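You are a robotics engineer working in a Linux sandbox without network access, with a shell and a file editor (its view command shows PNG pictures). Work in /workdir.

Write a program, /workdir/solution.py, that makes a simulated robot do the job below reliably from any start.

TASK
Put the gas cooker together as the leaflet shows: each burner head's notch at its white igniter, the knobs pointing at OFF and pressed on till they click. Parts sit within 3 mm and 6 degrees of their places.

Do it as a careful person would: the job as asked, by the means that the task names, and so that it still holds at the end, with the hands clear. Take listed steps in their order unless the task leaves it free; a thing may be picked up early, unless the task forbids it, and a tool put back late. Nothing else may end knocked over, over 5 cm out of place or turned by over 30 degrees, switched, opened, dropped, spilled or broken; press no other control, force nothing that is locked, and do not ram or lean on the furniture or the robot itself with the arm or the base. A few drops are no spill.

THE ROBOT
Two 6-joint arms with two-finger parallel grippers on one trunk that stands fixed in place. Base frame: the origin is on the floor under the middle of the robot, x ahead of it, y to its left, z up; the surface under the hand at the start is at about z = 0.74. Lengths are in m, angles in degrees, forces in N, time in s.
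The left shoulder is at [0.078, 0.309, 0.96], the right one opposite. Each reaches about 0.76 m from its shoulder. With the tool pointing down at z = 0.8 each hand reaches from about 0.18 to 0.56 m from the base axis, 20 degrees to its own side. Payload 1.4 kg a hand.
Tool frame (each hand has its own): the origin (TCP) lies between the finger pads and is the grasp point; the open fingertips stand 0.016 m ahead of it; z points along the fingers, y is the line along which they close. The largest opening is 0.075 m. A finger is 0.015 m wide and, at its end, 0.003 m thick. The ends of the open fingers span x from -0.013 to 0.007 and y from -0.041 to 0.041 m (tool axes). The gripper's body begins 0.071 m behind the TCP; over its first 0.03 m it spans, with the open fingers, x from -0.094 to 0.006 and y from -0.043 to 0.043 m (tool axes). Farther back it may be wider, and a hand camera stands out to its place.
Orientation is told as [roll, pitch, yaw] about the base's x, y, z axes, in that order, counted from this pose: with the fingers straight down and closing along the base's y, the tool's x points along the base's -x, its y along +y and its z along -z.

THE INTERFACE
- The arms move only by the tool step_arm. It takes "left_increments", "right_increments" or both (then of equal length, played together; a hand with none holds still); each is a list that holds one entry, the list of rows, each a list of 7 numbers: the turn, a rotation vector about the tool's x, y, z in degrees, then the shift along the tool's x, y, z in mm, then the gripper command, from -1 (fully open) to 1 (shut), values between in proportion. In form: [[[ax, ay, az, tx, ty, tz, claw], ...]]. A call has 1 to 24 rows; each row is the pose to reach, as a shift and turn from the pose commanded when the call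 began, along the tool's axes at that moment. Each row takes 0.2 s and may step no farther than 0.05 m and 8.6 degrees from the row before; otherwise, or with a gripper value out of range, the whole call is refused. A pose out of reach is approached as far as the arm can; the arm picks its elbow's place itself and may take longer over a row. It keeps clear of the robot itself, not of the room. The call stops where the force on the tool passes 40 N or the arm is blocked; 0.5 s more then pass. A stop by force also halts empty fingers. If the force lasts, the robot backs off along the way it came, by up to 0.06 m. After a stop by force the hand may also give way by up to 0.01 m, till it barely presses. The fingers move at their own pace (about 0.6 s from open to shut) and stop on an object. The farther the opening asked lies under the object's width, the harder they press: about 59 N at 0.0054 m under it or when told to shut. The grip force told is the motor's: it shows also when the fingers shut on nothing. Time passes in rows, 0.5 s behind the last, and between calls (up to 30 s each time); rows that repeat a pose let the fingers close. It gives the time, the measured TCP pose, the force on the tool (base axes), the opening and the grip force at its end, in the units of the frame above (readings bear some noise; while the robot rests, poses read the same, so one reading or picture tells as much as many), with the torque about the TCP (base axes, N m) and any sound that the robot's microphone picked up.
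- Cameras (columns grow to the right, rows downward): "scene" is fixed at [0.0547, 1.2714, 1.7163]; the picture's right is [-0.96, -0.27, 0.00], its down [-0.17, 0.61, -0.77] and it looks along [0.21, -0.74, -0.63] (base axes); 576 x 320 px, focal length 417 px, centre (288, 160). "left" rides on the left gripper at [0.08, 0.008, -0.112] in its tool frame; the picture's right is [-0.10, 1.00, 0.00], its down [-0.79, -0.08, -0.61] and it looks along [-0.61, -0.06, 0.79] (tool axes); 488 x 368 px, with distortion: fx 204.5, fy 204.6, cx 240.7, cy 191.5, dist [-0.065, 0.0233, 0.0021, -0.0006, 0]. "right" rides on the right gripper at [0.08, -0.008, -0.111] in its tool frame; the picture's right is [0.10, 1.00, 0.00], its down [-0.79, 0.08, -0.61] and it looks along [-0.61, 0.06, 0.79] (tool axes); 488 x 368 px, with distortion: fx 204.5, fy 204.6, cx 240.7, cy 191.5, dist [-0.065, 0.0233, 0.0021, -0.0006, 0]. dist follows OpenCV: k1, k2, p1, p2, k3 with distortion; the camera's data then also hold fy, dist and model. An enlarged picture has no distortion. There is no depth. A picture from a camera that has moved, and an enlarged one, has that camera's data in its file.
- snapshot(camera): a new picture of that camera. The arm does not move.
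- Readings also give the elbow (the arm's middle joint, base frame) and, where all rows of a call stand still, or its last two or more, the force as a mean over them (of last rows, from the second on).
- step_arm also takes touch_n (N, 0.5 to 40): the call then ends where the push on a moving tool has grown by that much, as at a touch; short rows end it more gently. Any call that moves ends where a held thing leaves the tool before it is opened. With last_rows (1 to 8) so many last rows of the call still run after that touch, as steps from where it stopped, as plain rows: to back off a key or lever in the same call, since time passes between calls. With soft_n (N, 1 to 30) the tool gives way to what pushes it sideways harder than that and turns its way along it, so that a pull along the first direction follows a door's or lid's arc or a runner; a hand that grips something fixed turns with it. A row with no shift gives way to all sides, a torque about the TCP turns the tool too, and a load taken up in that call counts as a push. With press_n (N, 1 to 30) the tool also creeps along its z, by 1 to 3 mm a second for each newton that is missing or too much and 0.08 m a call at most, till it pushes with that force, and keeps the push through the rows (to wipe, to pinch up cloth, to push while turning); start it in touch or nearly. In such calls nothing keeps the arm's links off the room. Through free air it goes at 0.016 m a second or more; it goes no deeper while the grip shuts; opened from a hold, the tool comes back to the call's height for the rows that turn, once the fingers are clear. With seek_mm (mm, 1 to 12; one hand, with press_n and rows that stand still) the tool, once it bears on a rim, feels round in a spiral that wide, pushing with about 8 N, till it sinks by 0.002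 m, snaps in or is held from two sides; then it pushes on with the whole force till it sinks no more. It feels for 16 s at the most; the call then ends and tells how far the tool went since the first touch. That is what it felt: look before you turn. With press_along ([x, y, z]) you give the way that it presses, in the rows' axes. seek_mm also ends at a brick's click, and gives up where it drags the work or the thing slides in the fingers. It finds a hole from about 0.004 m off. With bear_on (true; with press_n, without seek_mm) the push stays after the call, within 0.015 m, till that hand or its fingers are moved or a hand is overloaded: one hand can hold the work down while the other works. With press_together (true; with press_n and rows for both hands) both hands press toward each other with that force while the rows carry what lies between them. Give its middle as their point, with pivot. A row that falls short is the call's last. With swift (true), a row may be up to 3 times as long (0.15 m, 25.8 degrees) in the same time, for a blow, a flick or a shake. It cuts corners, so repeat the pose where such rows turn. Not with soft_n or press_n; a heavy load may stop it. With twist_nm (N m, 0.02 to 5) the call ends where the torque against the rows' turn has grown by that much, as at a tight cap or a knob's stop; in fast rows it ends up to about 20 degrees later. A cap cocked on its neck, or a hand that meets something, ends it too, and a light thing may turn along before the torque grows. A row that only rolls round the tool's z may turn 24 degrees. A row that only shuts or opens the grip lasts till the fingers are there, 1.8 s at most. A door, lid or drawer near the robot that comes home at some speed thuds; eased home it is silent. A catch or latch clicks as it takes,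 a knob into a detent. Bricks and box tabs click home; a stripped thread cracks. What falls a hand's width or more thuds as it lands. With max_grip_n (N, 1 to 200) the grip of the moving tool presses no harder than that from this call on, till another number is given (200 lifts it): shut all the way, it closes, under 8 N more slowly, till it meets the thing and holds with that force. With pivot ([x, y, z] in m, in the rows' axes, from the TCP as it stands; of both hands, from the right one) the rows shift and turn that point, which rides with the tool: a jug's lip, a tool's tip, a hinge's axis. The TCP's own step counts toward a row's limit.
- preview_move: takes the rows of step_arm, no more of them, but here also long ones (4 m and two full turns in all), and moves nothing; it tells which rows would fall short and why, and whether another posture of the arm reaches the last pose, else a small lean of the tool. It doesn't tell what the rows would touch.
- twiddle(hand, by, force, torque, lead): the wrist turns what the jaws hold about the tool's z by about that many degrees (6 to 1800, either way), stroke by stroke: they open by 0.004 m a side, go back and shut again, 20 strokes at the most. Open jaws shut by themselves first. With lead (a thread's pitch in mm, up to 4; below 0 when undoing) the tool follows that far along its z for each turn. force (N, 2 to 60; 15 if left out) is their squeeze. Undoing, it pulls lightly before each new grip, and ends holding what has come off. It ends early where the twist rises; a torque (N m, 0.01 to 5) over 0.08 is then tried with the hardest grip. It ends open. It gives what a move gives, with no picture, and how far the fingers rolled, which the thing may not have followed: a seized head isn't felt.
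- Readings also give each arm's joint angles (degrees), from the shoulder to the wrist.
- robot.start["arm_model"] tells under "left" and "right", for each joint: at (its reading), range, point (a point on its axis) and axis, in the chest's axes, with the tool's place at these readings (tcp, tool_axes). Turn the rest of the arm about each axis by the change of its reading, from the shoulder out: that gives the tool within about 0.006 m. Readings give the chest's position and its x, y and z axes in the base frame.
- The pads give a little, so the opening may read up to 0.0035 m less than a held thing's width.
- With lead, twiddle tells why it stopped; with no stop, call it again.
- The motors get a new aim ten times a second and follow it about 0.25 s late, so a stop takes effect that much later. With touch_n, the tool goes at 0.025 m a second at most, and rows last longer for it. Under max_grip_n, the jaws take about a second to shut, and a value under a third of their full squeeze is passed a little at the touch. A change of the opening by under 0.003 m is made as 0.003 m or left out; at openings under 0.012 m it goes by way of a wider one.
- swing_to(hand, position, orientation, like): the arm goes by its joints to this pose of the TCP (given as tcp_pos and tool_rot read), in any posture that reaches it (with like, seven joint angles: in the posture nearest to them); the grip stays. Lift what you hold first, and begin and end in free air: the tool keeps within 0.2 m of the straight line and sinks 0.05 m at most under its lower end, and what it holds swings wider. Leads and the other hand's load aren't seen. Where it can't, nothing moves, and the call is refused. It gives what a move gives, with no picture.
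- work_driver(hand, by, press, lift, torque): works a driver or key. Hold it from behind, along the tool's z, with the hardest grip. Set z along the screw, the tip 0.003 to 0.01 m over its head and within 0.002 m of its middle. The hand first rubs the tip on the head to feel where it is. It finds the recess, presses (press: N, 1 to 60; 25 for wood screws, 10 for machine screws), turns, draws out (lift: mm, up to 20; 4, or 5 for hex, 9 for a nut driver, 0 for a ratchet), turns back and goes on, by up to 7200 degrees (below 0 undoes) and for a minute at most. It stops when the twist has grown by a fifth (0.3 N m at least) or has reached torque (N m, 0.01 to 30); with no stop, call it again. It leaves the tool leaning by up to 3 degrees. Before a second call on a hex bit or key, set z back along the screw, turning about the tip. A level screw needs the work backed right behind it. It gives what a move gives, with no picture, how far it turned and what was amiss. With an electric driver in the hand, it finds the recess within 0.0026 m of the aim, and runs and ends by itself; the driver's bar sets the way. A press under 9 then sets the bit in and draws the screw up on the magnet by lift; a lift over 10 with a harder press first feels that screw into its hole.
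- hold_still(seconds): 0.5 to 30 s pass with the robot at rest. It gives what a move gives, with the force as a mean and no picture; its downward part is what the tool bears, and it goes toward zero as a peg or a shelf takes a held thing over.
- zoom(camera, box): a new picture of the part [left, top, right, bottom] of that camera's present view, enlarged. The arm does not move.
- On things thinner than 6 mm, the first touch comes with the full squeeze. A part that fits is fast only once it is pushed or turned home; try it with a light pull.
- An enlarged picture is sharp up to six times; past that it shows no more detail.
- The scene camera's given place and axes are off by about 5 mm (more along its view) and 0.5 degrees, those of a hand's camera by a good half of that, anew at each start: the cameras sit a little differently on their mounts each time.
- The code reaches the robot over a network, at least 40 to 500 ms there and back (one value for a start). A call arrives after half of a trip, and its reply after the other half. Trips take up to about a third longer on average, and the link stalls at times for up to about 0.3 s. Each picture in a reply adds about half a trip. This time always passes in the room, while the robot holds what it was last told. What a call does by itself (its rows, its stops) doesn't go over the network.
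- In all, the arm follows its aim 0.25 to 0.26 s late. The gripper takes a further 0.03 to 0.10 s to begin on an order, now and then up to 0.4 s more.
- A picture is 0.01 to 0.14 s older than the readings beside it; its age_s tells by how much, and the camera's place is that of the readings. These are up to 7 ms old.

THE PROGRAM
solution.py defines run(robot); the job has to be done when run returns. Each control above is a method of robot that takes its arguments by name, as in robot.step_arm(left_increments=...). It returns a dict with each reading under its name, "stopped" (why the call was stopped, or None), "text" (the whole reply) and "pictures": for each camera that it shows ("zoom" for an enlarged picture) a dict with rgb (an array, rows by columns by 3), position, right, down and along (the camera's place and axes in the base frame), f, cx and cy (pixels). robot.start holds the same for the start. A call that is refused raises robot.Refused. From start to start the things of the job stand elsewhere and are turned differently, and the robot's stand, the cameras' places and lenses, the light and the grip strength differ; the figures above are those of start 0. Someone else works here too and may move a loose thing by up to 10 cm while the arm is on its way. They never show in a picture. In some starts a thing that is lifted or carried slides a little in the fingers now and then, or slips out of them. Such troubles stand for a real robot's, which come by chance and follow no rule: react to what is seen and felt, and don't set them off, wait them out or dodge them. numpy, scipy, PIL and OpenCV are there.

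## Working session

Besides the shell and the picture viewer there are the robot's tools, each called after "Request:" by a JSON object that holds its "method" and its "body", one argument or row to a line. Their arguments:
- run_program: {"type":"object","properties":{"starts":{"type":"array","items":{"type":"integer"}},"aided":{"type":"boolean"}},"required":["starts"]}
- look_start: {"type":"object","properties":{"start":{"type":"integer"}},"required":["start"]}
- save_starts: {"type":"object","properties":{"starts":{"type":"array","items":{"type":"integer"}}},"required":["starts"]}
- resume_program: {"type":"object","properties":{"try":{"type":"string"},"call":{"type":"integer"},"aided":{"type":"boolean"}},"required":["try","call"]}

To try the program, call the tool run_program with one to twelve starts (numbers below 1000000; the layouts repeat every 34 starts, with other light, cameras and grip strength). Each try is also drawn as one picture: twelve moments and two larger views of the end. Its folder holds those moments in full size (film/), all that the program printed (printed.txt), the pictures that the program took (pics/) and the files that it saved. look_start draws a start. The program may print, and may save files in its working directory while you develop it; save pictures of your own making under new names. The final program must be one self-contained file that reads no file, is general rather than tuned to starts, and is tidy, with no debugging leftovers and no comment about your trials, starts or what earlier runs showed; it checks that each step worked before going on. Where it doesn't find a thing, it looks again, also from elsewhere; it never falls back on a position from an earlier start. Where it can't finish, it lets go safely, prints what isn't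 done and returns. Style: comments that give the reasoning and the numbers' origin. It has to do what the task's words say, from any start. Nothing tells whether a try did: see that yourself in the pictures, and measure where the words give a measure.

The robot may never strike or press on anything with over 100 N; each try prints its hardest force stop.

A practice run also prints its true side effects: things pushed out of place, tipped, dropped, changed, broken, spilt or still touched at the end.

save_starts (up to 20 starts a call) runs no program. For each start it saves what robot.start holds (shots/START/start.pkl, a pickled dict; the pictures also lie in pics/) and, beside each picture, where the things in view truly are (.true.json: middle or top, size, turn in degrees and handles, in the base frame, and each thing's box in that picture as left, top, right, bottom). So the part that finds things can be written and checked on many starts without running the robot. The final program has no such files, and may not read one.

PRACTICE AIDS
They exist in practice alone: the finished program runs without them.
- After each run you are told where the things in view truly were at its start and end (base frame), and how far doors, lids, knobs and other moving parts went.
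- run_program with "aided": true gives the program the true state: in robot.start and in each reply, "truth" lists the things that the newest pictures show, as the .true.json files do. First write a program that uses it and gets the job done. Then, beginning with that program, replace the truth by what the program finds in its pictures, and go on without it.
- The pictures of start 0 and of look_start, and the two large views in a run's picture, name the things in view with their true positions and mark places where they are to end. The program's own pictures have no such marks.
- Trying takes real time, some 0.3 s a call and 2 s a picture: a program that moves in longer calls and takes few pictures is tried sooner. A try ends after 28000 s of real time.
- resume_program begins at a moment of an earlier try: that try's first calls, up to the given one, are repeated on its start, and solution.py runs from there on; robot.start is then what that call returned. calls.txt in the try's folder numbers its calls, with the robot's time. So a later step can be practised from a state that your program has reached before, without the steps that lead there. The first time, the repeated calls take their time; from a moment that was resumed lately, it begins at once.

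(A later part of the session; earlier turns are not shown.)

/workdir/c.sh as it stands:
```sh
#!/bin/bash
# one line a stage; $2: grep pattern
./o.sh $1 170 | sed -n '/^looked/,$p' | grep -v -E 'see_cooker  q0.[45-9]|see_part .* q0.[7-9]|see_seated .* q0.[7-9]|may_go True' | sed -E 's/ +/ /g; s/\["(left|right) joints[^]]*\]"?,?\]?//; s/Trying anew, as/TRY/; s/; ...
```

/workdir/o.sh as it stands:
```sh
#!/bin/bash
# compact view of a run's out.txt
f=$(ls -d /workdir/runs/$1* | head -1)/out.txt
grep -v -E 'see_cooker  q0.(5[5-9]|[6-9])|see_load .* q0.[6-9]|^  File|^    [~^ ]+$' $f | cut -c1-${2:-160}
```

Request:
{"method": "run_program", "body": {
  "starts": [110,68,69,70,73,75,77,79,82,84,86,90]
}}

```text
start 110: the program ran to its end; ended at 321 s after 221 calls; force stops 0; side effects: none; picture: runs/033_start110/film.png
truly, at the start (base frame, m): gas cooker middle [0.444, 0.101, 0.786], turned 96.0 degrees; burner tray middle [0.357, 0.627, 0.747], turned 168.0 degrees; large burner head middle [0.186, -0.036, 0.753], turned -88.0 degrees; brass flame ring middle [0.233, 0.049, 0.747], turned 5.0 degrees; large burner cap middle [0.239, 0.467, 0.747], turned 26.0 degrees; pan support middle [0.605, 0.665, 0.77], turned 84.0 degrees; burner tray middle [0.229, -0.249, 0.747], turned 84.0 degrees; small burner head middle [0.349, 0.431, 0.753], turned -37.0 degrees; small burner cap middle [0.231, 0.134, 0.747], turned -82.0 degrees; pan support middle [0.43, -0.263, 0.77], turned -127.0 degrees; control knob middle [0.225, 0.201, 0.75], turned -75.0 degrees; control knob middle [0.231, 0.305, 0.75], turned 103.0 degrees
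truly, at the end (base frame, m): gas cooker middle [0.444, 0.101, 0.786], turned 96.0 degrees; burner tray middle [0.398, 0.188, 0.809], turned 96.0 degrees; large burner head middle [0.186, -0.036, 0.753], turned -88.0 degrees; brass flame ring middle [0.233, 0.049, 0.747], turned 5.0 degrees; large burner cap middle [0.239, 0.467, 0.747], turned 26.0 degrees; pan support middle [0.605, 0.665, 0.77], turned 84.0 degrees; burner tray middle [0.419, -0.016, 0.809], turned -137.0 degrees; small burner head middle [0.398, 0.187, 0.823], turned 96.0 degrees; small burner cap middle [0.231, 0.134, 0.747], turned -82.0 degrees; pan support middle [0.43, -0.263, 0.77], turned -127.0 degrees; control knob middle [0.225, 0.201, 0.75], turned -75.0 degrees; control knob middle [0.231, 0.305, 0.75], turned 103.0 degrees
Not put on: large cap.
Not put on: pan support.
Not put on: pan support.
Not put on: knob.
Not put on: knob.
real 450s

start 68: the program ran to its end; ended at 481 s after 442 calls; force stops 0; side effects: none; picture: runs/033_start68/film.png
truly, at the start (base frame, m): gas cooker middle [0.512, 0.129, 0.786], turned -101.0 degrees; burner tray middle [0.295, 0.553, 0.747], turned -137.0 degrees; large burner head middle [0.272, -0.114, 0.753], turned -117.0 degrees; brass flame ring middle [0.277, -0.035, 0.747], turned -90.0 degrees; large burner cap middle [0.27, 0.253, 0.747], turned -93.0 degrees; pan support middle [0.496, 0.476, 0.77], turned 101.0 degrees; burner tray middle [0.375, -0.297, 0.747], turned -141.0 degrees; small burner head middle [0.281, 0.382, 0.753], turned -9.0 degrees; small burner cap middle [0.297, 0.036, 0.747], turned -89.0 degrees; pan support middle [0.615, -0.28, 0.77], turned -69.0 degrees; control knob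 middle [0.248, 0.106, 0.75], turned -120.0 degrees; control knob middle [0.284, 0.175, 0.75], turned -53.0 degrees
truly, at the end (base frame, m): gas cooker middle [0.512, 0.129, 0.786], turned -101.0 degrees; burner tray middle [0.569, 0.233, 0.809], turned 142.0 degrees; large burner head middle [0.57, 0.233, 0.823], turned -101.0 degrees; brass flame ring middle [0.569, 0.232, 0.837], turned -31.0 degrees; large burner cap middle [0.569, 0.232, 0.846], turned -24.0 degrees; pan support middle [0.569, 0.233, 0.832], turned 79.0 degrees; burner tray middle [0.53, 0.033, 0.809], turned -26.0 degrees; small burner head middle [0.531, 0.033, 0.823], turned -101.0 degrees; small burner cap middle [0.531, 0.033, 0.837], turned -70.0 degrees; pan support middle [0.529, 0.031, 0.832], turned -11.0 degrees; control knob middle [0.435, 0.203, 0.816], turned -101.0 degrees
The cooker is put together.
real 1033s

start 69: the program ran to its end; ended at 520 s after 489 calls; force stops 0; side effects: none; picture: runs/033_start69/film.png
truly, at the start (base frame, m): gas cooker middle [0.469, 0.169, 0.786], turned -86.0 degrees; burner tray middle [0.433, 0.576, 0.747], turned -82.0 degrees; large burner head middle [0.267, -0.051, 0.753], turned -166.0 degrees; brass flame ring middle [0.277, 0.065, 0.747], turned -90.0 degrees; large burner cap middle [0.47, 0.442, 0.747], turned 85.0 degrees; pan support middle [0.647, 0.617, 0.77], turned 169.0 degrees; burner tray middle [0.349, -0.228, 0.747], turned 126.0 degrees; small burner head middle [0.272, 0.395, 0.753], turned 176.0 degrees; small burner cap middle [0.261, 0.139, 0.747], turned -87.0 degrees; pan support middle [0.549, -0.156, 0.77], turned 172.0 degrees; control knob middle [0.265, 0.202, 0.75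], turned -85.0 degrees; control knob middle [0.247, 0.26, 0.75], turned 86.0 degrees
truly, at the end (base frame, m): gas cooker middle [0.469, 0.169, 0.786], turned -86.0 degrees; burner tray middle [0.496, 0.284, 0.809], turned -126.0 degrees; large burner head middle [0.498, 0.284, 0.823], turned -86.0 degrees; brass flame ring middle [0.498, 0.284, 0.837], turned -1.0 degrees; large burner cap middle [0.497, 0.284, 0.846], turned 40.0 degrees; pan support middle [0.496, 0.285, 0.832], turned 94.0 degrees; burner tray middle [0.511, 0.08, 0.809], turned -118.0 degrees; small burner head middle [0.511, 0.081, 0.823], turned -87.0 degrees; small burner cap middle [0.511, 0.081, 0.837], turned -31.0 degrees; pan support middle [0.511, 0.08, 0.832], turned -176.0 degrees; control knob middle [0.382, 0.128, 0.816], turned -86.0 degrees; control knob middle [0.375, 0.219, 0.816], turned -86.0 degrees
The cooker is put together.
real 1228s

start 70: the program ran to its end; ended at 571 s after 465 calls; force stops 0; side effects: none; picture: runs/033_start70/film.png
truly, at the start (base frame, m): gas cooker middle [0.559, 0.215, 0.786], turned -91.0 degrees; burner tray middle [0.386, 0.591, 0.747], turned 164.0 degrees; large burner head middle [0.31, -0.033, 0.753], turned 10.0 degrees; brass flame ring middle [0.325, 0.053, 0.747], turned 177.0 degrees; large burner cap middle [0.366, 0.431, 0.747], turned 173.0 degrees; pan support middle [0.596, 0.623, 0.77], turned 95.0 degrees; burner tray middle [0.449, -0.191, 0.747], turned -144.0 degrees; small burner head middle [0.336, 0.324, 0.753], turned 102.0 degrees; small burner cap middle [0.354, 0.132, 0.747], turned -100.0 degrees; pan support middle [0.674, -0.152, 0.77], turned 50.0 degrees; control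 knob middle [0.348, 0.202, 0.75], turned 95.0 degrees; control knob middle [0.374, 0.259, 0.75], turned 179.0 degrees
truly, at the end (base frame, m): gas cooker middle [0.559, 0.215, 0.786], turned -91.0 degrees; burner tray middle [0.597, 0.327, 0.809], turned 133.0 degrees; large burner head middle [0.597, 0.327, 0.823], turned -92.0 degrees; brass flame ring middle [0.597, 0.327, 0.837], turned -145.0 degrees; large burner cap middle [0.597, 0.327, 0.846], turned 152.0 degrees; pan support middle [0.596, 0.327, 0.832], turned 89.0 degrees; burner tray middle [0.592, 0.123, 0.809], turned -122.0 degrees; small burner head middle [0.593, 0.124, 0.823], turned -92.0 degrees; small burner cap middle [0.592, 0.124, 0.837], turned -90.0 degrees; pan support middle [0.592, 0.121, 0.832], turned 89.0 degrees; control knob middle [0.468, 0.182, 0.816], turned -91.0 degrees; control knob middle [0.47, 0.274, 0.816], turned -92.0 degrees
The cooker is put together.
real 1122s

start 73: the program ran to its end; ended at 637 s after 500 calls; force stops 0; side effects: none; picture: runs/033_start73/film.png
truly, at the start (base frame, m): gas cooker middle [0.539, 0.224, 0.786], turned 92.0 degrees; burner tray middle [0.342, 0.565, 0.747], turned 26.0 degrees; large burner head middle [0.264, -0.104, 0.753], turned 168.0 degrees; brass flame ring middle [0.373, -0.057, 0.747], turned -39.0 degrees; large burner cap middle [0.28, 0.307, 0.747], turned -82.0 degrees; pan support middle [0.56, 0.559, 0.77], turned 33.0 degrees; burner tray middle [0.396, -0.317, 0.747], turned -154.0 degrees; small burner head middle [0.273, 0.39, 0.753], turned -69.0 degrees; small burner cap middle [0.27, 0.067, 0.747], turned -47.0 degrees; pan support middle [0.584, -0.132, 0.77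], turned 92.0 degrees; control knob middle [0.295, 0.155, 0.75], turned -167.0 degrees; control knob middle [0.364, 0.231, 0.75], turned 178.0 degrees
truly, at the end (base frame, m): gas cooker middle [0.539, 0.224, 0.786], turned 92.0 degrees; burner tray middle [0.499, 0.314, 0.809], turned -13.0 degrees; large burner head middle [0.507, 0.11, 0.823], turned 92.0 degrees; brass flame ring middle [0.507, 0.11, 0.837], turned -7.0 degrees; large burner cap middle [0.507, 0.11, 0.846], turned -151.0 degrees; pan support middle [0.498, 0.315, 0.832], turned 92.0 degrees; burner tray middle [0.507, 0.109, 0.809], turned -93.0 degrees; small burner head middle [0.499, 0.314, 0.823], turned 92.0 degrees; small burner cap middle [0.499, 0.314, 0.837], turned -55.0 degrees; pan support middle [0.506, 0.109, 0.832], turned 92.0 degrees; control knob middle [0.631, 0.171, 0.816], turned 92.0 degrees; control knob middle [0.627, 0.263, 0.816], turned 91.0 degrees
The cooker is put together.
real 1279s

start 75: the program ran to its end; ended at 524 s after 468 calls; force stops 0; side effects: none; picture: runs/033_start75/film.png
truly, at the start (base frame, m): gas cooker middle [0.556, 0.175, 0.786], turned -90.0 degrees; burner tray middle [0.412, 0.684, 0.747], turned -14.0 degrees; large burner head middle [0.33, -0.058, 0.753], turned -127.0 degrees; brass flame ring middle [0.343, 0.06, 0.747], turned -104.0 degrees; large burner cap middle [0.51, 0.454, 0.747], turned 19.0 degrees; pan support middle [0.64, 0.603, 0.77], turned -79.0 degrees; burner tray middle [0.421, -0.219, 0.747], turned 63.0 degrees; small burner head middle [0.414, 0.447, 0.753], turned 116.0 degrees; small burner cap middle [0.329, 0.136, 0.747], turned -94.0 degrees; pan support middle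 [0.69, -0.172, 0.77], turned -170.0 degrees; control knob middle [0.365, 0.221, 0.75], turned -100.0 degrees; control knob middle [0.326, 0.312, 0.75], turned -119.0 degrees
truly, at the end (base frame, m): gas cooker middle [0.556, 0.175, 0.786], turned -90.0 degrees; burner tray middle [0.59, 0.289, 0.809], turned -58.0 degrees; large burner head middle [0.592, 0.288, 0.823], turned -90.0 degrees; brass flame ring middle [0.592, 0.289, 0.837], turned -64.0 degrees; large burner cap middle [0.592, 0.289, 0.846], turned 19.0 degrees; pan support middle [0.591, 0.289, 0.832], turned -180.0 degrees; burner tray middle [0.592, 0.084, 0.809], turned 103.0 degrees; small burner head middle [0.593, 0.084, 0.823], turned -91.0 degrees; small burner cap middle [0.592, 0.084, 0.837], turned -84.0 degrees; pan support middle [0.591, 0.083, 0.832], turned -179.0 degrees; control knob middle [0.466, 0.139, 0.816], turned -91.0 degrees; control knob middle [0.466, 0.231, 0.816], turned -92.0 degrees
The cooker is put together.
real 1138s

start 77: the program ran to its end; ended at 675 s after 434 calls; force stops 0; side effects: none; picture: runs/033_start77/film.png
truly, at the start (base frame, m): gas cooker middle [0.493, 0.131, 0.786], turned -90.0 degrees; burner tray middle [0.338, 0.596, 0.747], turned 105.0 degrees; large burner head middle [0.309, -0.016, 0.753], turned -128.0 degrees; brass flame ring middle [0.39, -0.147, 0.747], turned -91.0 degrees; large burner cap middle [0.442, 0.437, 0.747], turned -158.0 degrees; pan support middle [0.609, 0.488, 0.77], turned 158.0 degrees; burner tray middle [0.365, -0.29, 0.747], turned 35.0 degrees; small burner head middle [0.257, 0.349, 0.753], turned 121.0 degrees; small burner cap middle [0.257, 0.075, 0.747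], turned -86.0 degrees; pan support middle [0.632, -0.249, 0.77], turned -162.0 degrees; control knob middle [0.309, 0.151, 0.75], turned -140.0 degrees; control knob middle [0.282, 0.28, 0.75], turned -17.0 degrees
truly, at the end (base frame, m): gas cooker middle [0.493, 0.131, 0.786], turned -90.0 degrees; burner tray middle [0.529, 0.244, 0.809], turned 46.0 degrees; large burner head middle [0.53, 0.244, 0.823], turned -90.0 degrees; large burner cap middle [0.53, 0.244, 0.846], turned 171.0 degrees; pan support middle [0.528, 0.245, 0.832], turned 90.0 degrees; burner tray middle [0.528, 0.039, 0.809], turned 155.0 degrees; small burner head middle [0.528, 0.04, 0.823], turned -91.0 degrees; small burner cap middle [0.529, 0.04, 0.837], turned -36.0 degrees; pan support middle [0.527, 0.039, 0.832], turned -90.0 degrees; control knob middle [0.403, 0.097, 0.816], turned -90.0 degrees; control knob middle [0.403, 0.189, 0.816], turned -91.0 degrees
The cooker is put together.
real 1248s

start 79: the program ran to its end; ended at 576 s after 472 calls; force stops 0; side effects: none; picture: runs/033_start79/film.png
truly, at the start (base frame, m): gas cooker middle [0.616, 0.179, 0.786], turned 99.0 degrees; burner tray middle [0.421, 0.673, 0.747], turned -67.0 degrees; large burner head middle [0.384, -0.037, 0.753], turned -177.0 degrees; brass flame ring middle [0.388, 0.077, 0.747], turned -105.0 degrees; large burner cap middle [0.388, 0.419, 0.747], turned -165.0 degrees; pan support middle [0.642, 0.621, 0.77], turned -36.0 degrees; burner tray middle [0.44, -0.207, 0.747], turned 57.0 degrees; small burner head middle [0.373, 0.504, 0.753], turned 173.0 degrees; small burner cap middle [0.357, 0.177, 0.747], turned -99.0 degrees; pan support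 middle [0.694, -0.171, 0.77], turned -2.0 degrees; control knob middle [0.398, 0.254, 0.75], turned 36.0 degrees; control knob middle [0.375, 0.325, 0.75], turned 37.0 degrees
truly, at the end (base frame, m): gas cooker middle [0.616, 0.179, 0.786], turned 99.0 degrees; burner tray middle [0.566, 0.264, 0.809], turned -119.0 degrees; large burner head middle [0.598, 0.062, 0.823], turned 99.0 degrees; brass flame ring middle [0.599, 0.062, 0.837], turned -95.0 degrees; large burner cap middle [0.598, 0.062, 0.846], turned 153.0 degrees; pan support middle [0.565, 0.265, 0.832], turned -81.0 degrees; burner tray middle [0.598, 0.061, 0.809], turned 93.0 degrees; small burner head middle [0.567, 0.264, 0.823], turned 99.0 degrees; small burner cap middle [0.567, 0.264, 0.837], turned -80.0 degrees; pan support middle [0.597, 0.061, 0.832], turned 9.0 degrees; control knob middle [0.714, 0.137, 0.816], turned 99.0 degrees; control knob middle [0.7, 0.228, 0.816], turned 100.0 degrees
Trying anew, as the cooker is not seen clearly.
real 1332s

start 82: the program ran to its end; ended at 696 s after 512 calls; force stops 0; side effects: none; picture: runs/033_start82/film.png
truly, at the start (base frame, m): gas cooker middle [0.613, 0.128, 0.786], turned -92.0 degrees; burner tray middle [0.448, 0.606, 0.747], turned -165.0 degrees; large burner head middle [0.423, -0.07, 0.753], turned -112.0 degrees; brass flame ring middle [0.357, 0.021, 0.747], turned -92.0 degrees; large burner cap middle [0.417, 0.309, 0.747], turned -95.0 degrees; pan support middle [0.68, 0.603, 0.77], turned -134.0 degrees; burner tray middle [0.417, -0.281, 0.747], turned 50.0 degrees; small burner head middle [0.522, 0.454, 0.753], turned 108.0 degrees; small burner cap middle [0.433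, 0.063, 0.747], turned -68.0 degrees; pan support middle [0.625, -0.291, 0.77], turned -110.0 degrees; control knob middle [0.378, 0.144, 0.75], turned -86.0 degrees; control knob middle [0.429, 0.155, 0.75], turned -92.0 degrees
truly, at the end (base frame, m): gas cooker middle [0.613, 0.128, 0.786], turned -92.0 degrees; burner tray middle [0.652, 0.24, 0.809], turned 152.0 degrees; large burner head middle [0.652, 0.24, 0.823], turned -94.0 degrees; brass flame ring middle [0.652, 0.24, 0.837], turned -54.0 degrees; large burner cap middle [0.651, 0.24, 0.846], turned -98.0 degrees; pan support middle [0.651, 0.242, 0.832], turned 178.0 degrees; burner tray middle [0.645, 0.036, 0.809], turned 76.0 degrees; small burner head middle [0.646, 0.036, 0.823], turned -92.0 degrees; small burner cap middle [0.646, 0.035, 0.837], turned -58.0 degrees; pan support middle [0.646, 0.036, 0.832], turned -92.0 degrees; control knob middle [0.521, 0.097, 0.816], turned -91.0 degrees
The cooker is put together.
real 1321s

start 84: the program ran to its end; ended at 603 s after 443 calls; force stops 0; side effects: none; picture: runs/033_start84/film.png
truly, at the start (base frame, m): gas cooker middle [0.595, 0.13, 0.786], turned -91.0 degrees; burner tray middle [0.466, 0.63, 0.747], turned -76.0 degrees; large burner head middle [0.38, -0.092, 0.753], turned -14.0 degrees; brass flame ring middle [0.399, 0.0, 0.747], turned -105.0 degrees; large burner cap middle [0.564, 0.398, 0.747], turned -176.0 degrees; pan support middle [0.668, 0.551, 0.77], turned 30.0 degrees; burner tray middle [0.491, -0.311, 0.747], turned -106.0 degrees; small burner head middle [0.422, 0.44, 0.753], turned 117.0 degrees; small burner cap middle [0.417, 0.13, 0.747], turned -89.0 degrees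; pan support middle [0.685, -0.266, 0.77], turned -73.0 degrees; control knob middle [0.351, 0.131, 0.75], turned 133.0 degrees; control knob middle [0.392, 0.206, 0.75], turned -94.0 degrees
truly, at the end (base frame, m): gas cooker middle [0.595, 0.13, 0.786], turned -91.0 degrees; burner tray middle [0.633, 0.242, 0.809], turned -117.0 degrees; large burner head middle [0.634, 0.242, 0.823], turned -91.0 degrees; brass flame ring middle [0.633, 0.242, 0.837], turned -67.0 degrees; large burner cap middle [0.634, 0.242, 0.846], turned -167.0 degrees; pan support middle [0.632, 0.243, 0.832], turned -1.0 degrees; burner tray middle [0.629, 0.038, 0.809], turned -68.0 degrees; small burner head middle [0.631, 0.038, 0.823], turned -92.0 degrees; small burner cap middle [0.631, 0.038, 0.837], turned -82.0 degrees; pan support middle [0.63, 0.038, 0.832], turned -1.0 degrees; control knob middle [0.505, 0.096, 0.816], turned -92.0 degrees; control knob middle [0.506, 0.188, 0.816], turned -91.0 degrees
The cooker is put together.
real 1164s

start 86: the program ran to its end; ended at 673 s after 511 calls; force stops 0; side effects: none; picture: runs/033_start86/film.png
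truly, at the start (base frame, m): gas cooker middle [0.584, 0.149, 0.786], turned -82.0 degrees; burner tray middle [0.447, 0.616, 0.747], turned -180.0 degrees; large burner head middle [0.438, -0.175, 0.753], turned 173.0 degrees; brass flame ring middle [0.319, -0.021, 0.747], turned 169.0 degrees; large burner cap middle [0.541, 0.439, 0.747], turned -17.0 degrees; pan support middle [0.711, 0.615, 0.77], turned -117.0 degrees; burner tray middle [0.439, -0.32, 0.747], turned -119.0 degrees; small burner head middle [0.398, 0.48, 0.753], turned -174.0 degrees; small burner cap middle [0.366, 0.082, 0.747], turned -79.0 degrees; pan support middle [0.726, -0.188, 0.77], turned -5.0 degrees; control knob middle [0.39, 0.241, 0.75], turned -92.0 degrees; control knob middle [0.379, 0.176, 0.75], turned 57.0 degrees
truly, at the end (base frame, m): gas cooker middle [0.584, 0.149, 0.786], turned -82.0 degrees; burner tray middle [0.603, 0.267, 0.809], turned 140.0 degrees; large burner head middle [0.603, 0.266, 0.823], turned -82.0 degrees; brass flame ring middle [0.603, 0.266, 0.837], turned -143.0 degrees; large burner cap middle [0.603, 0.266, 0.846], turned -38.0 degrees; pan support middle [0.603, 0.268, 0.832], turned -172.0 degrees; burner tray middle [0.632, 0.064, 0.809], turned -100.0 degrees; small burner head middle [0.633, 0.064, 0.823], turned -82.0 degrees; small burner cap middle [0.633, 0.064, 0.837], turned -64.0 degrees; pan support middle [0.631, 0.065, 0.832], turned 8.0 degrees
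Trying anew, as the cooker is not seen clearly.
real 1294s

start 90: the program ran to its end; ended at 554 s after 465 calls; force stops 0; side effects: none; picture: runs/033_start90/film.png
truly, at the start (base frame, m): gas cooker middle [0.466, 0.289, 0.786], turned -90.0 degrees; burner tray middle [0.306, 0.623, 0.747], turned 112.0 degrees; large burner head middle [0.407, 0.018, 0.753], turned 62.0 degrees; brass flame ring middle [0.295, 0.058, 0.747], turned -89.0 degrees; large burner cap middle [0.29, 0.393, 0.747], turned -81.0 degrees; pan support middle [0.601, 0.72, 0.77], turned -43.0 degrees; burner tray middle [0.361, -0.187, 0.747], turned -112.0 degrees; small burner head middle [0.266, 0.476, 0.753], turned -155.0 degrees; small burner cap middle [0.262, 0.173, 0.747], turned -77.0 degrees; pan support middle [0.619, -0.062, 0.77], turned -106.0 degrees; control knob middle [0.293, 0.245, 0.75], turned 90.0 degrees; control knob middle [0.268, 0.319, 0.75], turned 179.0 degrees; cooker leaflet middle [0.731, 0.344, 0.873], turned -88.0 degrees
truly, at the end (base frame, m): gas cooker middle [0.466, 0.289, 0.786], turned -90.0 degrees; burner tray middle [0.502, 0.401, 0.809], turned 73.0 degrees; large burner head middle [0.503, 0.401, 0.823], turned -90.0 degrees; brass flame ring middle [0.503, 0.401, 0.837], turned 1.0 degrees; large burner cap middle [0.503, 0.401, 0.846], turned -101.0 degrees; pan support middle [0.502, 0.4, 0.832], turned -1.0 degrees; burner tray middle [0.501, 0.197, 0.809], turned -12.0 degrees; small burner head middle [0.502, 0.197, 0.823], turned -91.0 degrees; small burner cap middle [0.503, 0.197, 0.837], turned -27.0 degrees; pan support middle [0.501, 0.197, 0.832], turned -91.0 degrees; control knob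 middle [0.376, 0.254, 0.816], turned -90.0 degrees; control knob middle [0.377, 0.346, 0.816], turned -91.0 degrees
The cooker is put together.
real 1143s
```

```bash
cd /workdir; ./c.sh 033_start110 'large head|Stopped' 420 | head -14; echo; ./c.sh 033_start79 'TRY' 1200; echo; ./c.sh 033_start86 'TRY|^knob' 1300; for s in 79 86; do tail -4 runs/033_start$s/out.txt | cut -c1-100; done
```

```text
large head NO PLAN TRY neither hand can get at the large head. 
tile right [ 0.19 -0.03 0.74] large_head:0.34@0.19,-0.03,0.74 large_head:0.22@0.19,0.02,0.74 large_head:0.22@0.20,-0.09,0.74 large_head:0.14@0.23,0.03,0.74 5 cpu 4 TRU id large head [ 0.19 -0.03 0.74] 177 large_head:0.85/0.04/t0 174 large_head:0.85/0.05/t0 181 large_head:0.85/0.05/t0 -> large head [0.192, -0.031, 0.753] tilt 0
large head right cost 8.3 lean 25 span 57 from [0.192, -0.031, 0.74] ASIDE t=213 may_go False TRY the robot's body is in the way.
large head NO PLAN TRY neither hand can get at the large head. 
tile right [ 0.19 -0.03 0.74] large_head:0.33@0.19,-0.03,0.74 large_head:0.21@0.19,-0.09,0.74 large_head:0.21@0.19,0.02,0.74 large_head:0.14@0.22,0.03,0.74 5 cpu 4 TRU id large head [ 0.19 -0.03 0.74] 207 large_head:0.85/0.04/t0 201 large_head:0.85/0.04/t0 211 large_head:0.83/0.00/t0 -> large head [0.192, -0.031, 0.753] tilt 0
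large head left cost 9.1 lean 25 span 57 from [0.192, -0.031, 0.74] ASIDE t=227 may_go False TRY the robot's body is in the way.
large head NO PLAN TRY neither hand can get at the large head. 
tile right [ 0.19 -0.03 0.74] large_head:0.34@0.19,-0.03,0.74 large_head:0.23@0.20,0.02,0.74 large_head:0.21@0.20,-0.09,0.74 large_head:0.16@0.23,-0.03,0.74 5 cpu 4 TR id large head [ 0.19 -0.03 0.74] 244 large_head:0.87/0.13/t0 240 large_head:0.86/0.03/t0 234 large_head:0.86/0.03/t0 -> large head [0.193, -0.03, 0.753] tilt 0
large head left cost 2.2 lean 25 span 57 from [0.193, -0.03, 0.74] ASIDE t=249 may_go False TRY the robot's body is in the way.
large head right cost 5.6 lean 25 span 57 from [0.19, -0.036, 0.74] ASIDE t=266 may_go False TRY the robot's body is in the way.
large head left cost 12.1 lean 25 span 57 from [0.187, -0.032, 0.74] ASIDE t=274 may_go False TRY the robot's body is in the way.
large head right cost 8.6 lean 25 span 57 from [0.19, -0.037, 0.74] ASIDE t=281 may_go False TRY the robot's body is in the way.
large head left cost 15.4 lean 25 span 57 from [0.188, -0.032, 0.74] ASIDE t=289 may_go False TRY the robot's body is in the way.
large head right cost 12.1 lean 25 span 57 from [0.19, -0.036, 0.74] ASIDE t=296 may_go False TRY the robot's body is in the way.

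knob left cost 5.4 lean 48 span 34 from [0.392, 0.257, 0.74] t=454 at [-0.1 0.6 -0.6|0.0 0.3 -0.0] held [-0.5 -1.6 1.1|-0.3 0.1 6.0] width 32.2 [4.0 -2.8 32.8|-0.0 0.1 -1.1] 313_see_cooker q0.28 k0.32 [-3.9 -4.7 2.3|-0.6 0.7 -0.9] 314_see_cooker q0.17 k0.17 [-19.2 -38.1 1.0|0.0 -0.2 -12.1] TRY the cooker is not seen clearly. release knob [0.404, 0.25, 0.739] tilt 1 lean 48

pan support right cost 1.6 lean 42 span 3 from [0.711, -0.192, 0.74] t=457 289_see_part pan support q0.65 k0.61 [-0.0 -0.3 0.9|-0.3 -0.3 -0.1] at [2.0 0.1 2.5|-0.1 -0.1 0.2] lag [-0. -2.32 -0.32 -1.43 -0.57 -0.01] q [ 1.4 65. 48. 29.2 -27.2 -33.9] held [1.1 -0.9 5.2|-0.7 -0.5 -0.0] width 3.6 lag [-0.15 -3.23 0.97 -3.49 -0.39 0.04] q [ 27.3 58.7 38.7 42.8 -19.4 -22.6] 292_see_cooker q0.13 k0.17 [11.0 -8.1 -0.4|0.1 0.1 -0.8] 293_see_cooker q0.21 k0.33 [-92.9 32.5 2.5|0.1 -0.1 12.1] TRY the cooker is not seen clearly. lag [-0.15 -3.23 0.57 -3.09 -0.39 0.04] q [ 27.3 58.7 39.1 42.4 -19.4 -22.6] release pan support [0.401, -0.17, 0.74] tilt 1 lean 42
knob left cost 0.6 lean 24 span 11 from [0.377, 0.238, 0.74] t=552 at [-0.4 0.8 -0.8|-0.1 0.1 -0.2] held [-0.1 0.5 -0.2|-0.4 0.1 -0.2] width 11.2 [0.5 2.6 32.8|0.2 -0.1 0.1] [2.1 -2.0 18.8|-0.3 -0.1 0.6] [1.6 -0.5 13.8|0.3 -0.1 0.1] [-0.5 -0.7 12.8|-0.4 0.0 0.1] [0.5 1.2 12.1|0.2 -0.1 -0.2] rub [1.8 -0.2 10.0|-0.0 -0.6 -0.4] press 4 [2.3 0.3 2.0|-0.0 -0.8 -0.3] press 16 !! 593.9 None 'heard: snap'] SEATED knob [2.4 0.6 0.0|-0.2 0.1 -0.2]
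knob left cost 1.6 lean 12 span 34 from [0.366, 0.176, 0.74] t=599 at [-0.9 0.5 0.7|-0.3 -0.0 0.1] held [-1.8 -0.2 -0.3|0.4 0.7 -0.2] width 34.4 [1.2 0.7 35.0|0.2 0.1 1.4] [1.4 0.4 16.6|-0.2 -0.0 0.0] [0.8 0.2 11.7|-0.0 -0.1 -0.1] [0.7 1.2 8.5|0.2 -0.7 -0.1] press 4 [3.0 3.2 0.9|1.0 0.3 0.6] press 16 [1.0 1.2 3.4|0.4 -1.1 -0.5] press 24 !! 640.0 None 'heard: snap'] lag [ 0.1 -0.12 -2.36 1.62 0. -0. ] q [-25.5 46.8 63.1 59.9 8.8 47.5] 381_see_seated knob q0.68 k0.68 [1.3 1.4 2.4|-0.2 -0.7 -1.3] SEATED knob [2.9 1.5 0.0|-0.2 -0.7 -1.3]
     374_see_seated tray q0.93 k0.00 [0.7 -1.0 -0.4|-0.1 -0.0 -0.0]
   SEATED tray [0.5 -0.6 0.0|-0.1 -0.0 -0.0]
A knob has clicked on, but it is not seen to point at OFF.
real 1332s
     402_see_seated tray q0.86 k0.00 [-0.1 0.1 -0.4|0.1 0.1 -0.0]
   SEATED tray [-0.4 0.4 0.0|0.1 0.1 -0.0]
A knob has clicked on, but it is not seen to point at OFF.
real 1294s
```

```bash
cd /workdir && ls && wc -l src/*.py main.py && cat dev_solution.py && ls runs 2>/dev/null | tail -5; ls -d */ | head -30
```

```text
__pycache__
build.sh
c.sh
dev.py
dev_solution.py
geo.py
harness.py
kin.py
main.py
mont.py
o.sh
pics
runs
shots
solution.py
src
start0
sum.sh
tmp
vis.py
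   122 src/a_base.py
   283 src/b_shapes.py
   244 src/c_vision.py
   258 src/d_arm.py
   148 src/e_kinds.py
   197 src/f_world.py
   227 src/g_plan.py
   263 src/h_eyes.py
   356 src/i_job.py
  2098 main.py
  4196 total
import sys; sys.path.insert(0,'/workdir')
import os,harness
DROPS={}
def body(robot):
    n=int(os.getcwd().split('start')[-1]) if 'start' in os.getcwd() else None
    print('cwd',os.getcwd(),'start',n)
    if n in DROPS: harness.DROP['p']=DROPS[n]
    harness.main.run(robot)
run=harness.logged(body)
033_start79
033_start82
033_start84
033_start86
033_start90
__pycache__/
pics/
runs/
shots/
src/
start0/
tmp/
```

```bash
cd /workdir && cat src/g_plan.py
```

```text
# ---------------------------------------------------------------- choosing hand, grasp and way

class Plan:
    """Take the part with this arm and grasp to `seat` on the cooker, to `spot` on the table, or else set it right."""

    def __init__(self, cost, arm=None, grasp=None, seat=None, spot=None):
        self.cost, self.arm, self.grasp, self.seat, self.spot = cost, arm, grasp, seat, spot


def strain(q):
    """What a posture costs: little in mid range, about 1 where a joint nears its end."""
    _, _, elbow, pitch, yaw, roll = q / DEG
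    return (max(0, (52 - elbow) / 14) ** 2 + 0.5 * max(0, (abs(pitch) - 72) / 12) ** 2
            + (yaw / 70) ** 2 + 0.5 * (roll / 100) ** 4)


def reach_costs(world, arm, part, options, rise=0.0):
    """What it costs to bring the hand to the part, for each (grasp, pose of the part) at one place.

    The cost is infinite where the arm does not reach, the hand does not fit, or it cannot `rise` from there."""
    costs, ways = np.full(len(options), np.inf), {}
    for i, (grasp, place) in enumerate(options):
        way = grasp.tool(place), grasp.tool(place, 0.03)
        postures = [arm.joints(way[0], 2 * DEG)]
        if postures[0] is not None:
            postures += [arm.joints(T, 2 * DEG) for T in (way[1], raised(way[0], rise))]
        if all(q is not None for q in postures):
            ways[i] = way
            costs[i] = grasp.cost + max(map(strain, postures)) + sum(
                3 for T in arm.shunned if (np.abs(between(T, way[0])) < [0.02] * 3 + [13 * DEG] * 3).all())
    if not ways:
        return costs
    body = carried(place, part.kind.points)
    middle, tools = body.mean(0), np.array(list(ways.values()))
    # Where the part itself lies in the room left for the leaflet, the leaflet is not on that side.
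    near = [(shape, back) for shape, back in world.obstacles(but=[part])
            if (0.03 if shape is LEAFLET else -1) < shape.gaps(carried(back, [middle]))[0] < 0.3]
    hand = hand_points(grasp.opening)
    points = np.einsum("nwij,pj->nwpi", tools[..., :3, :3], hand) + tools[..., None, :3, 3]
    over_table = (points[..., 2] - TABLE + 0.012 * (hand[:, 2] > -0.02)).min((1, 2))
    floor = body[:, 2].min() + 0.012                    # the tips may brush what the part lies on
    points[..., 2] = np.maximum(points[..., 2], floor)
    gaps = np.minimum(clearance(points, near).min(1), over_table)
    # A corner may also poke a finger's face, between the hand's points.
    edges = np.vstack([middle + UP] + [carried(inverse(back), shape.edge_points) for shape, back in near])
    edges = edges[(np.linalg.norm((edges - middle)[:, :2], axis=1) < 0.14) & (edges[:, 2] > floor)]
    poking = (edges - tools[:, 0, None, :3, 3]) @ tools[:, 0, :3, :3]
    gaps = np.minimum(gaps, clearance(poking, [(hand_solids(grasp.opening), np.eye(4))]))
    extra = np.where(gaps < 0, np.inf, 2 * np.maximum(0, 1.5 - gaps / (8 * MM)) ** 2 + 5 * (gaps < 2.5 * MM))
    eyes = (tools @ arm.mount[:, 3]).mean(1)[:, None, :3]
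    sight = clearance(middle + (eyes - middle) * np.linspace(0.3, 1, 20)[:, None], near)
    extra += 1.5 * np.clip(1 - sight / 0.015, 0, 1.5) ** 2          # something may hide the part from the camera
    parked = np.linalg.norm(tools[:, 0, :2, 3] - world.parking(world.other(arm))[:2, 3], axis=1)
    costs[list(ways)] += extra + np.maximum(0, (0.27 - parked) / 0.07) ** 2
    return costs


def grasp_costs(world, arm, part, place, turns=(0,), rise=0.0, taking=False):
    """The cost of each heading and grasp of the part at `place`."""
    costs = np.full((HEADINGS, len(part.kind.grasps)), np.inf)
    if np.linalg.norm(place[:3, 3] - arm.foot) < 0.85:
        for v, grasp in enumerate(part.kind.grasps):
            steps = list({(k + t) % HEADINGS for k in grasp.steps for t in turns})
            swing = grasp.swing if taking else np.eye(4)
            costs[steps, v] = reach_costs(world, arm, part, [(grasp, place @ TURNS[k] @ swing) for k in steps], rise)
    return costs


def free_spots(world, part, mover, fitters):
    """Some free places on the table that lie well for an arm that has the part and one that can put it on."""
    spots = grid(0.7, 0.02) + (0.4, 0.15, TABLE)
    spots = spots[(spots[:, :2] @ world.ground[:, :2].T + world.ground[:, 2]).max(1) < -part.kind.radius]
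    room = np.full(len(spots), 0.05)
    for shape, back in world.obstacles(but=[part]):
        if shape is not BODY:
            room = np.minimum(room, shape.gaps(carried(back, spots + 8 * MM * UP)) - part.kind.radius)
    for other in world.parts:
        if other is not part and other.seat is None:
            distance = np.linalg.norm(spots - other.place[:3, 3], axis=1)
            room = np.minimum(room, distance - other.kind.radius - part.kind.radius)

    def stretch(arms):                                  # an arm works best 0.3 to 0.42 m from its foot
        return np.min([np.maximum(0, np.abs(np.linalg.norm((spots - a.foot)[:, :2], axis=1) - 0.36) - 0.06)
                       for a in arms], axis=0)

    score = (stretch([mover]) + stretch(fitters) + 2 * np.maximum(0, 0.28 - spots[:, 0]) - 2 * room
             + 0.1 * np.linalg.norm(spots - part.place[:3, 3], axis=1))
    score[room < 12 * MM] = np.inf
    chosen = []
    while len(chosen) < 6 and np.isfinite(score.min()):
        chosen.append(spots[np.argmin(score)])
        score[np.linalg.norm(spots - chosen[-1], axis=1) < 0.05] = np.inf
    return chosen


def landing(world, arm, part, grasp, spots):
    """Cost and pose of the part when it is set down on one of the spots, as upright as the hand can turn it."""
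    kind, best = part.kind, (np.inf, None)
    for tilt in sorted(np.arange(-96, 97, 6), key=abs) if kind.rim else [0]:
        lying = kind.lying(turn(tilt * DEG * grasp.place[:3, 1]))
        cost = abs(tilt) / 12 + 2 * (tilt != 0)
        if cost < best[0] and tilt_of(lying @ grasp.place) > 115 * DEG:
            for spot in spots:
                places = [pose(position=spot) @ Z @ lying for Z in TURNS]
                costs = cost + reach_costs(world, arm, part, [(grasp, place) for place in places])
                best = min(best, (costs.min(), places[np.argmin(costs)]), key=lambda option: option[0])
    return best


def righting_plan(world, part):
    """Span a tumbled part across its level diameter, so that leaning the hand the other way turns it back.

    The table lets the hand lean by about 100 degrees in all; what lies upside down may need two goes."""
    kind, place = part.kind, part.place
    middle = carried(place, kind.rim * UP)
    depth = min(6 * MM, middle[2] - carried(place, kind.points)[:, 2].min() - 2.5 * MM)
    span, opening = kind.grasps[-1].span, min(OPEN, kind.grasps[-1].opening + 6 * MM)
    best = Plan(np.inf)
    for arm in world.arms:
        spots = free_spots(world, part, arm, [arm])[:3]
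        for lean in range(-42, 55, 8):
            for side in (-1, 1):                        # the camera on one side of the part's axis or the other
                grasps = []
                for Z in TURNS:
                    T = inverse(place) @ shifted(Z @ pinch(lean), middle - depth * UP)
                    if abs(T[2, 1]) < math.sin(11 * DEG) and side * Z[:3, 0] @ place[:3, 2] >= 0:
                        grasps.append(Grasp(T, None, 0.3 * (lean / 30) ** 2 + 30 * T[2, 1] ** 2, span, opening))
                costs = reach_costs(world, arm, part, [(grasp, place) for grasp in grasps])
                if costs.min(initial=np.inf) < best.cost:
                    grasp = grasps[np.argmin(costs)]
                    cost = costs.min() + landing(world, arm, part, grasp, spots)[0] - grasp.cost
                    best = min(best, Plan(cost, arm, grasp), key=lambda plan: plan.cost)
    return best


def clearing_plan(world, part):
    """Take a part that lies on the cooker, or leans on something, to a free place on the table."""
    best = Plan(np.inf)
    for arm in world.arms:
        spots = free_spots(world, part, arm, [arm])[:3]
        costs = grasp_costs(world, arm, part, part.place, taking=True)
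        for v, step in enumerate(costs.argmin(0)):
            if costs[step, v] < best.cost:
                grasp = part.kind.grasps[v].turned(step)
                cost = costs[step, v] + landing(world, arm, part, grasp, spots)[0] - grasp.cost
                best = min(best, Plan(cost, arm, grasp), key=lambda plan: plan.cost)
    return best


def make_plan(world, part, seat):
    """The cheapest way to bring the part to its seat, if need be by way of the table."""
    kind = part.kind
    if kind.rim and tilt_of(part.place) > 10 * DEG:
        return righting_plan(world, part)
    if seat is None:
        return clearing_plan(world, part)
    take, give, best = {}, {}, Plan(np.inf)
    for arm in world.arms:
        take[arm] = grasp_costs(world, arm, part, part.place, taking=True)
        costs = grasp_costs(world, arm, part, world.cooker @ seat, kind.turns, kind.entry + 0.01)
        give[arm] = np.array([np.roll(costs, -t, 0) for t in kind.turns])
        total = take[arm] + give[arm]
        t, step, v = np.unravel_index(np.argmin(total), total.shape)
        if total[t, step, v] < best.cost:
            best = Plan(total[t, step, v], arm, kind.grasps[v].turned(step), seat=seat @ TURNS[kind.turns[t]])
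    detour = 2.0                                        # what putting it down on the way costs
    least_give = min(costs.min() for costs in give.values())
    fitters = [arm for arm in world.arms if give[arm].min() < least_give + 0.5]
    for arm in sorted(world.arms, key=lambda a: take[a].min()):
        if take[arm].min() + detour + least_give >= best.cost:
            break
        for spot in free_spots(world, part, arm, fitters):
            there = {a: grasp_costs(world, a, part, pose(position=spot), ANY) for a in {arm, *fitters}}
            for yaw in ANY:
                onward = min((np.roll(there[a], -yaw, 0) + give[a]).min() for a in fitters)
                total = take[arm] + np.roll(there[arm], -yaw, 0) + onward + detour
                step, v = np.unravel_index(np.argmin(total), total.shape)
                if total[step, v] < best.cost:
                    best = Plan(total[step, v], arm, kind.grasps[v].turned(step), spot=flat(*spot) @ TURNS[yaw])
    return best


def find_way(world, arm, goal):
    """Joint angles from here to the goal: up, across as low as is safe, and down."""
    start = arm.tool
    end, points, safe = arm.joints_near(goal), hand_points(max(arm.width, arm.opening)), 18 * MM
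    if arm.load:                                        # a wide part droops more, and may tip in the fingers
        points = np.vstack([points, carried(arm.load.held, arm.load.kind.points)])
        safe += 0.28 * arm.load.kind.radius

    def gap(postures, obstacle):
        return clearance(np.array([carried(arm.tool_at(q), points) for q in postures]), [obstacle]).min()

    def climb(T, height):
        return [arm.joints_near(raised(T, z)) for z in np.arange(height - T[2, 3], 1e-4, -0.02)[::-1]]

    # The room left for walls and leaflet is generous: a way may go as far into it as its ends do.
    obstacles = world.obstacles() + [(TABLE_TOP, np.eye(4))]
    allowed = [max(0, safe - gap([arm.q, end], o)) if o[0] in (world.walls, LEAFLET) else 0 for o in obstacles]
    ways = []
    for height in np.arange(min(start[2, 3], goal[2, 3]), 1.05, 0.015):
        try:
            up, down = [arm.q] + climb(start, height), climb(goal, height)[::-1] + [end]
        except Trouble:                                 # the arm cannot rise any higher here
            break
        count = 2 + int(np.abs(down[0] - up[-1]).max() / (2.5 * DEG))
        across = list(np.linspace(up[-1], down[0], count))
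        ways.append((min(gap(across, o) + a for o, a in zip(obstacles, allowed)), up[1:] + across[1:] + down[1:]))
        if ways[-1][0] > safe - MM:
            break
    least, way = max(ways, key=lambda w: w[0], default=(0, None))
    if least < 3 * MM:
        raise Trouble("no clear way")
    return way


def rest(world, arm):
    T = world.parking(arm)
    if np.linalg.norm(arm.tool[:3, 3] - T[:3, 3]) > 0.04:
        arm.follow(find_way(world, arm, T), 0.25)


def travel(world, arm, goal):
    rest(world, world.other(arm))
    arm.follow(find_way(world, arm, goal), 0.15 if arm.load else 0.25)
```

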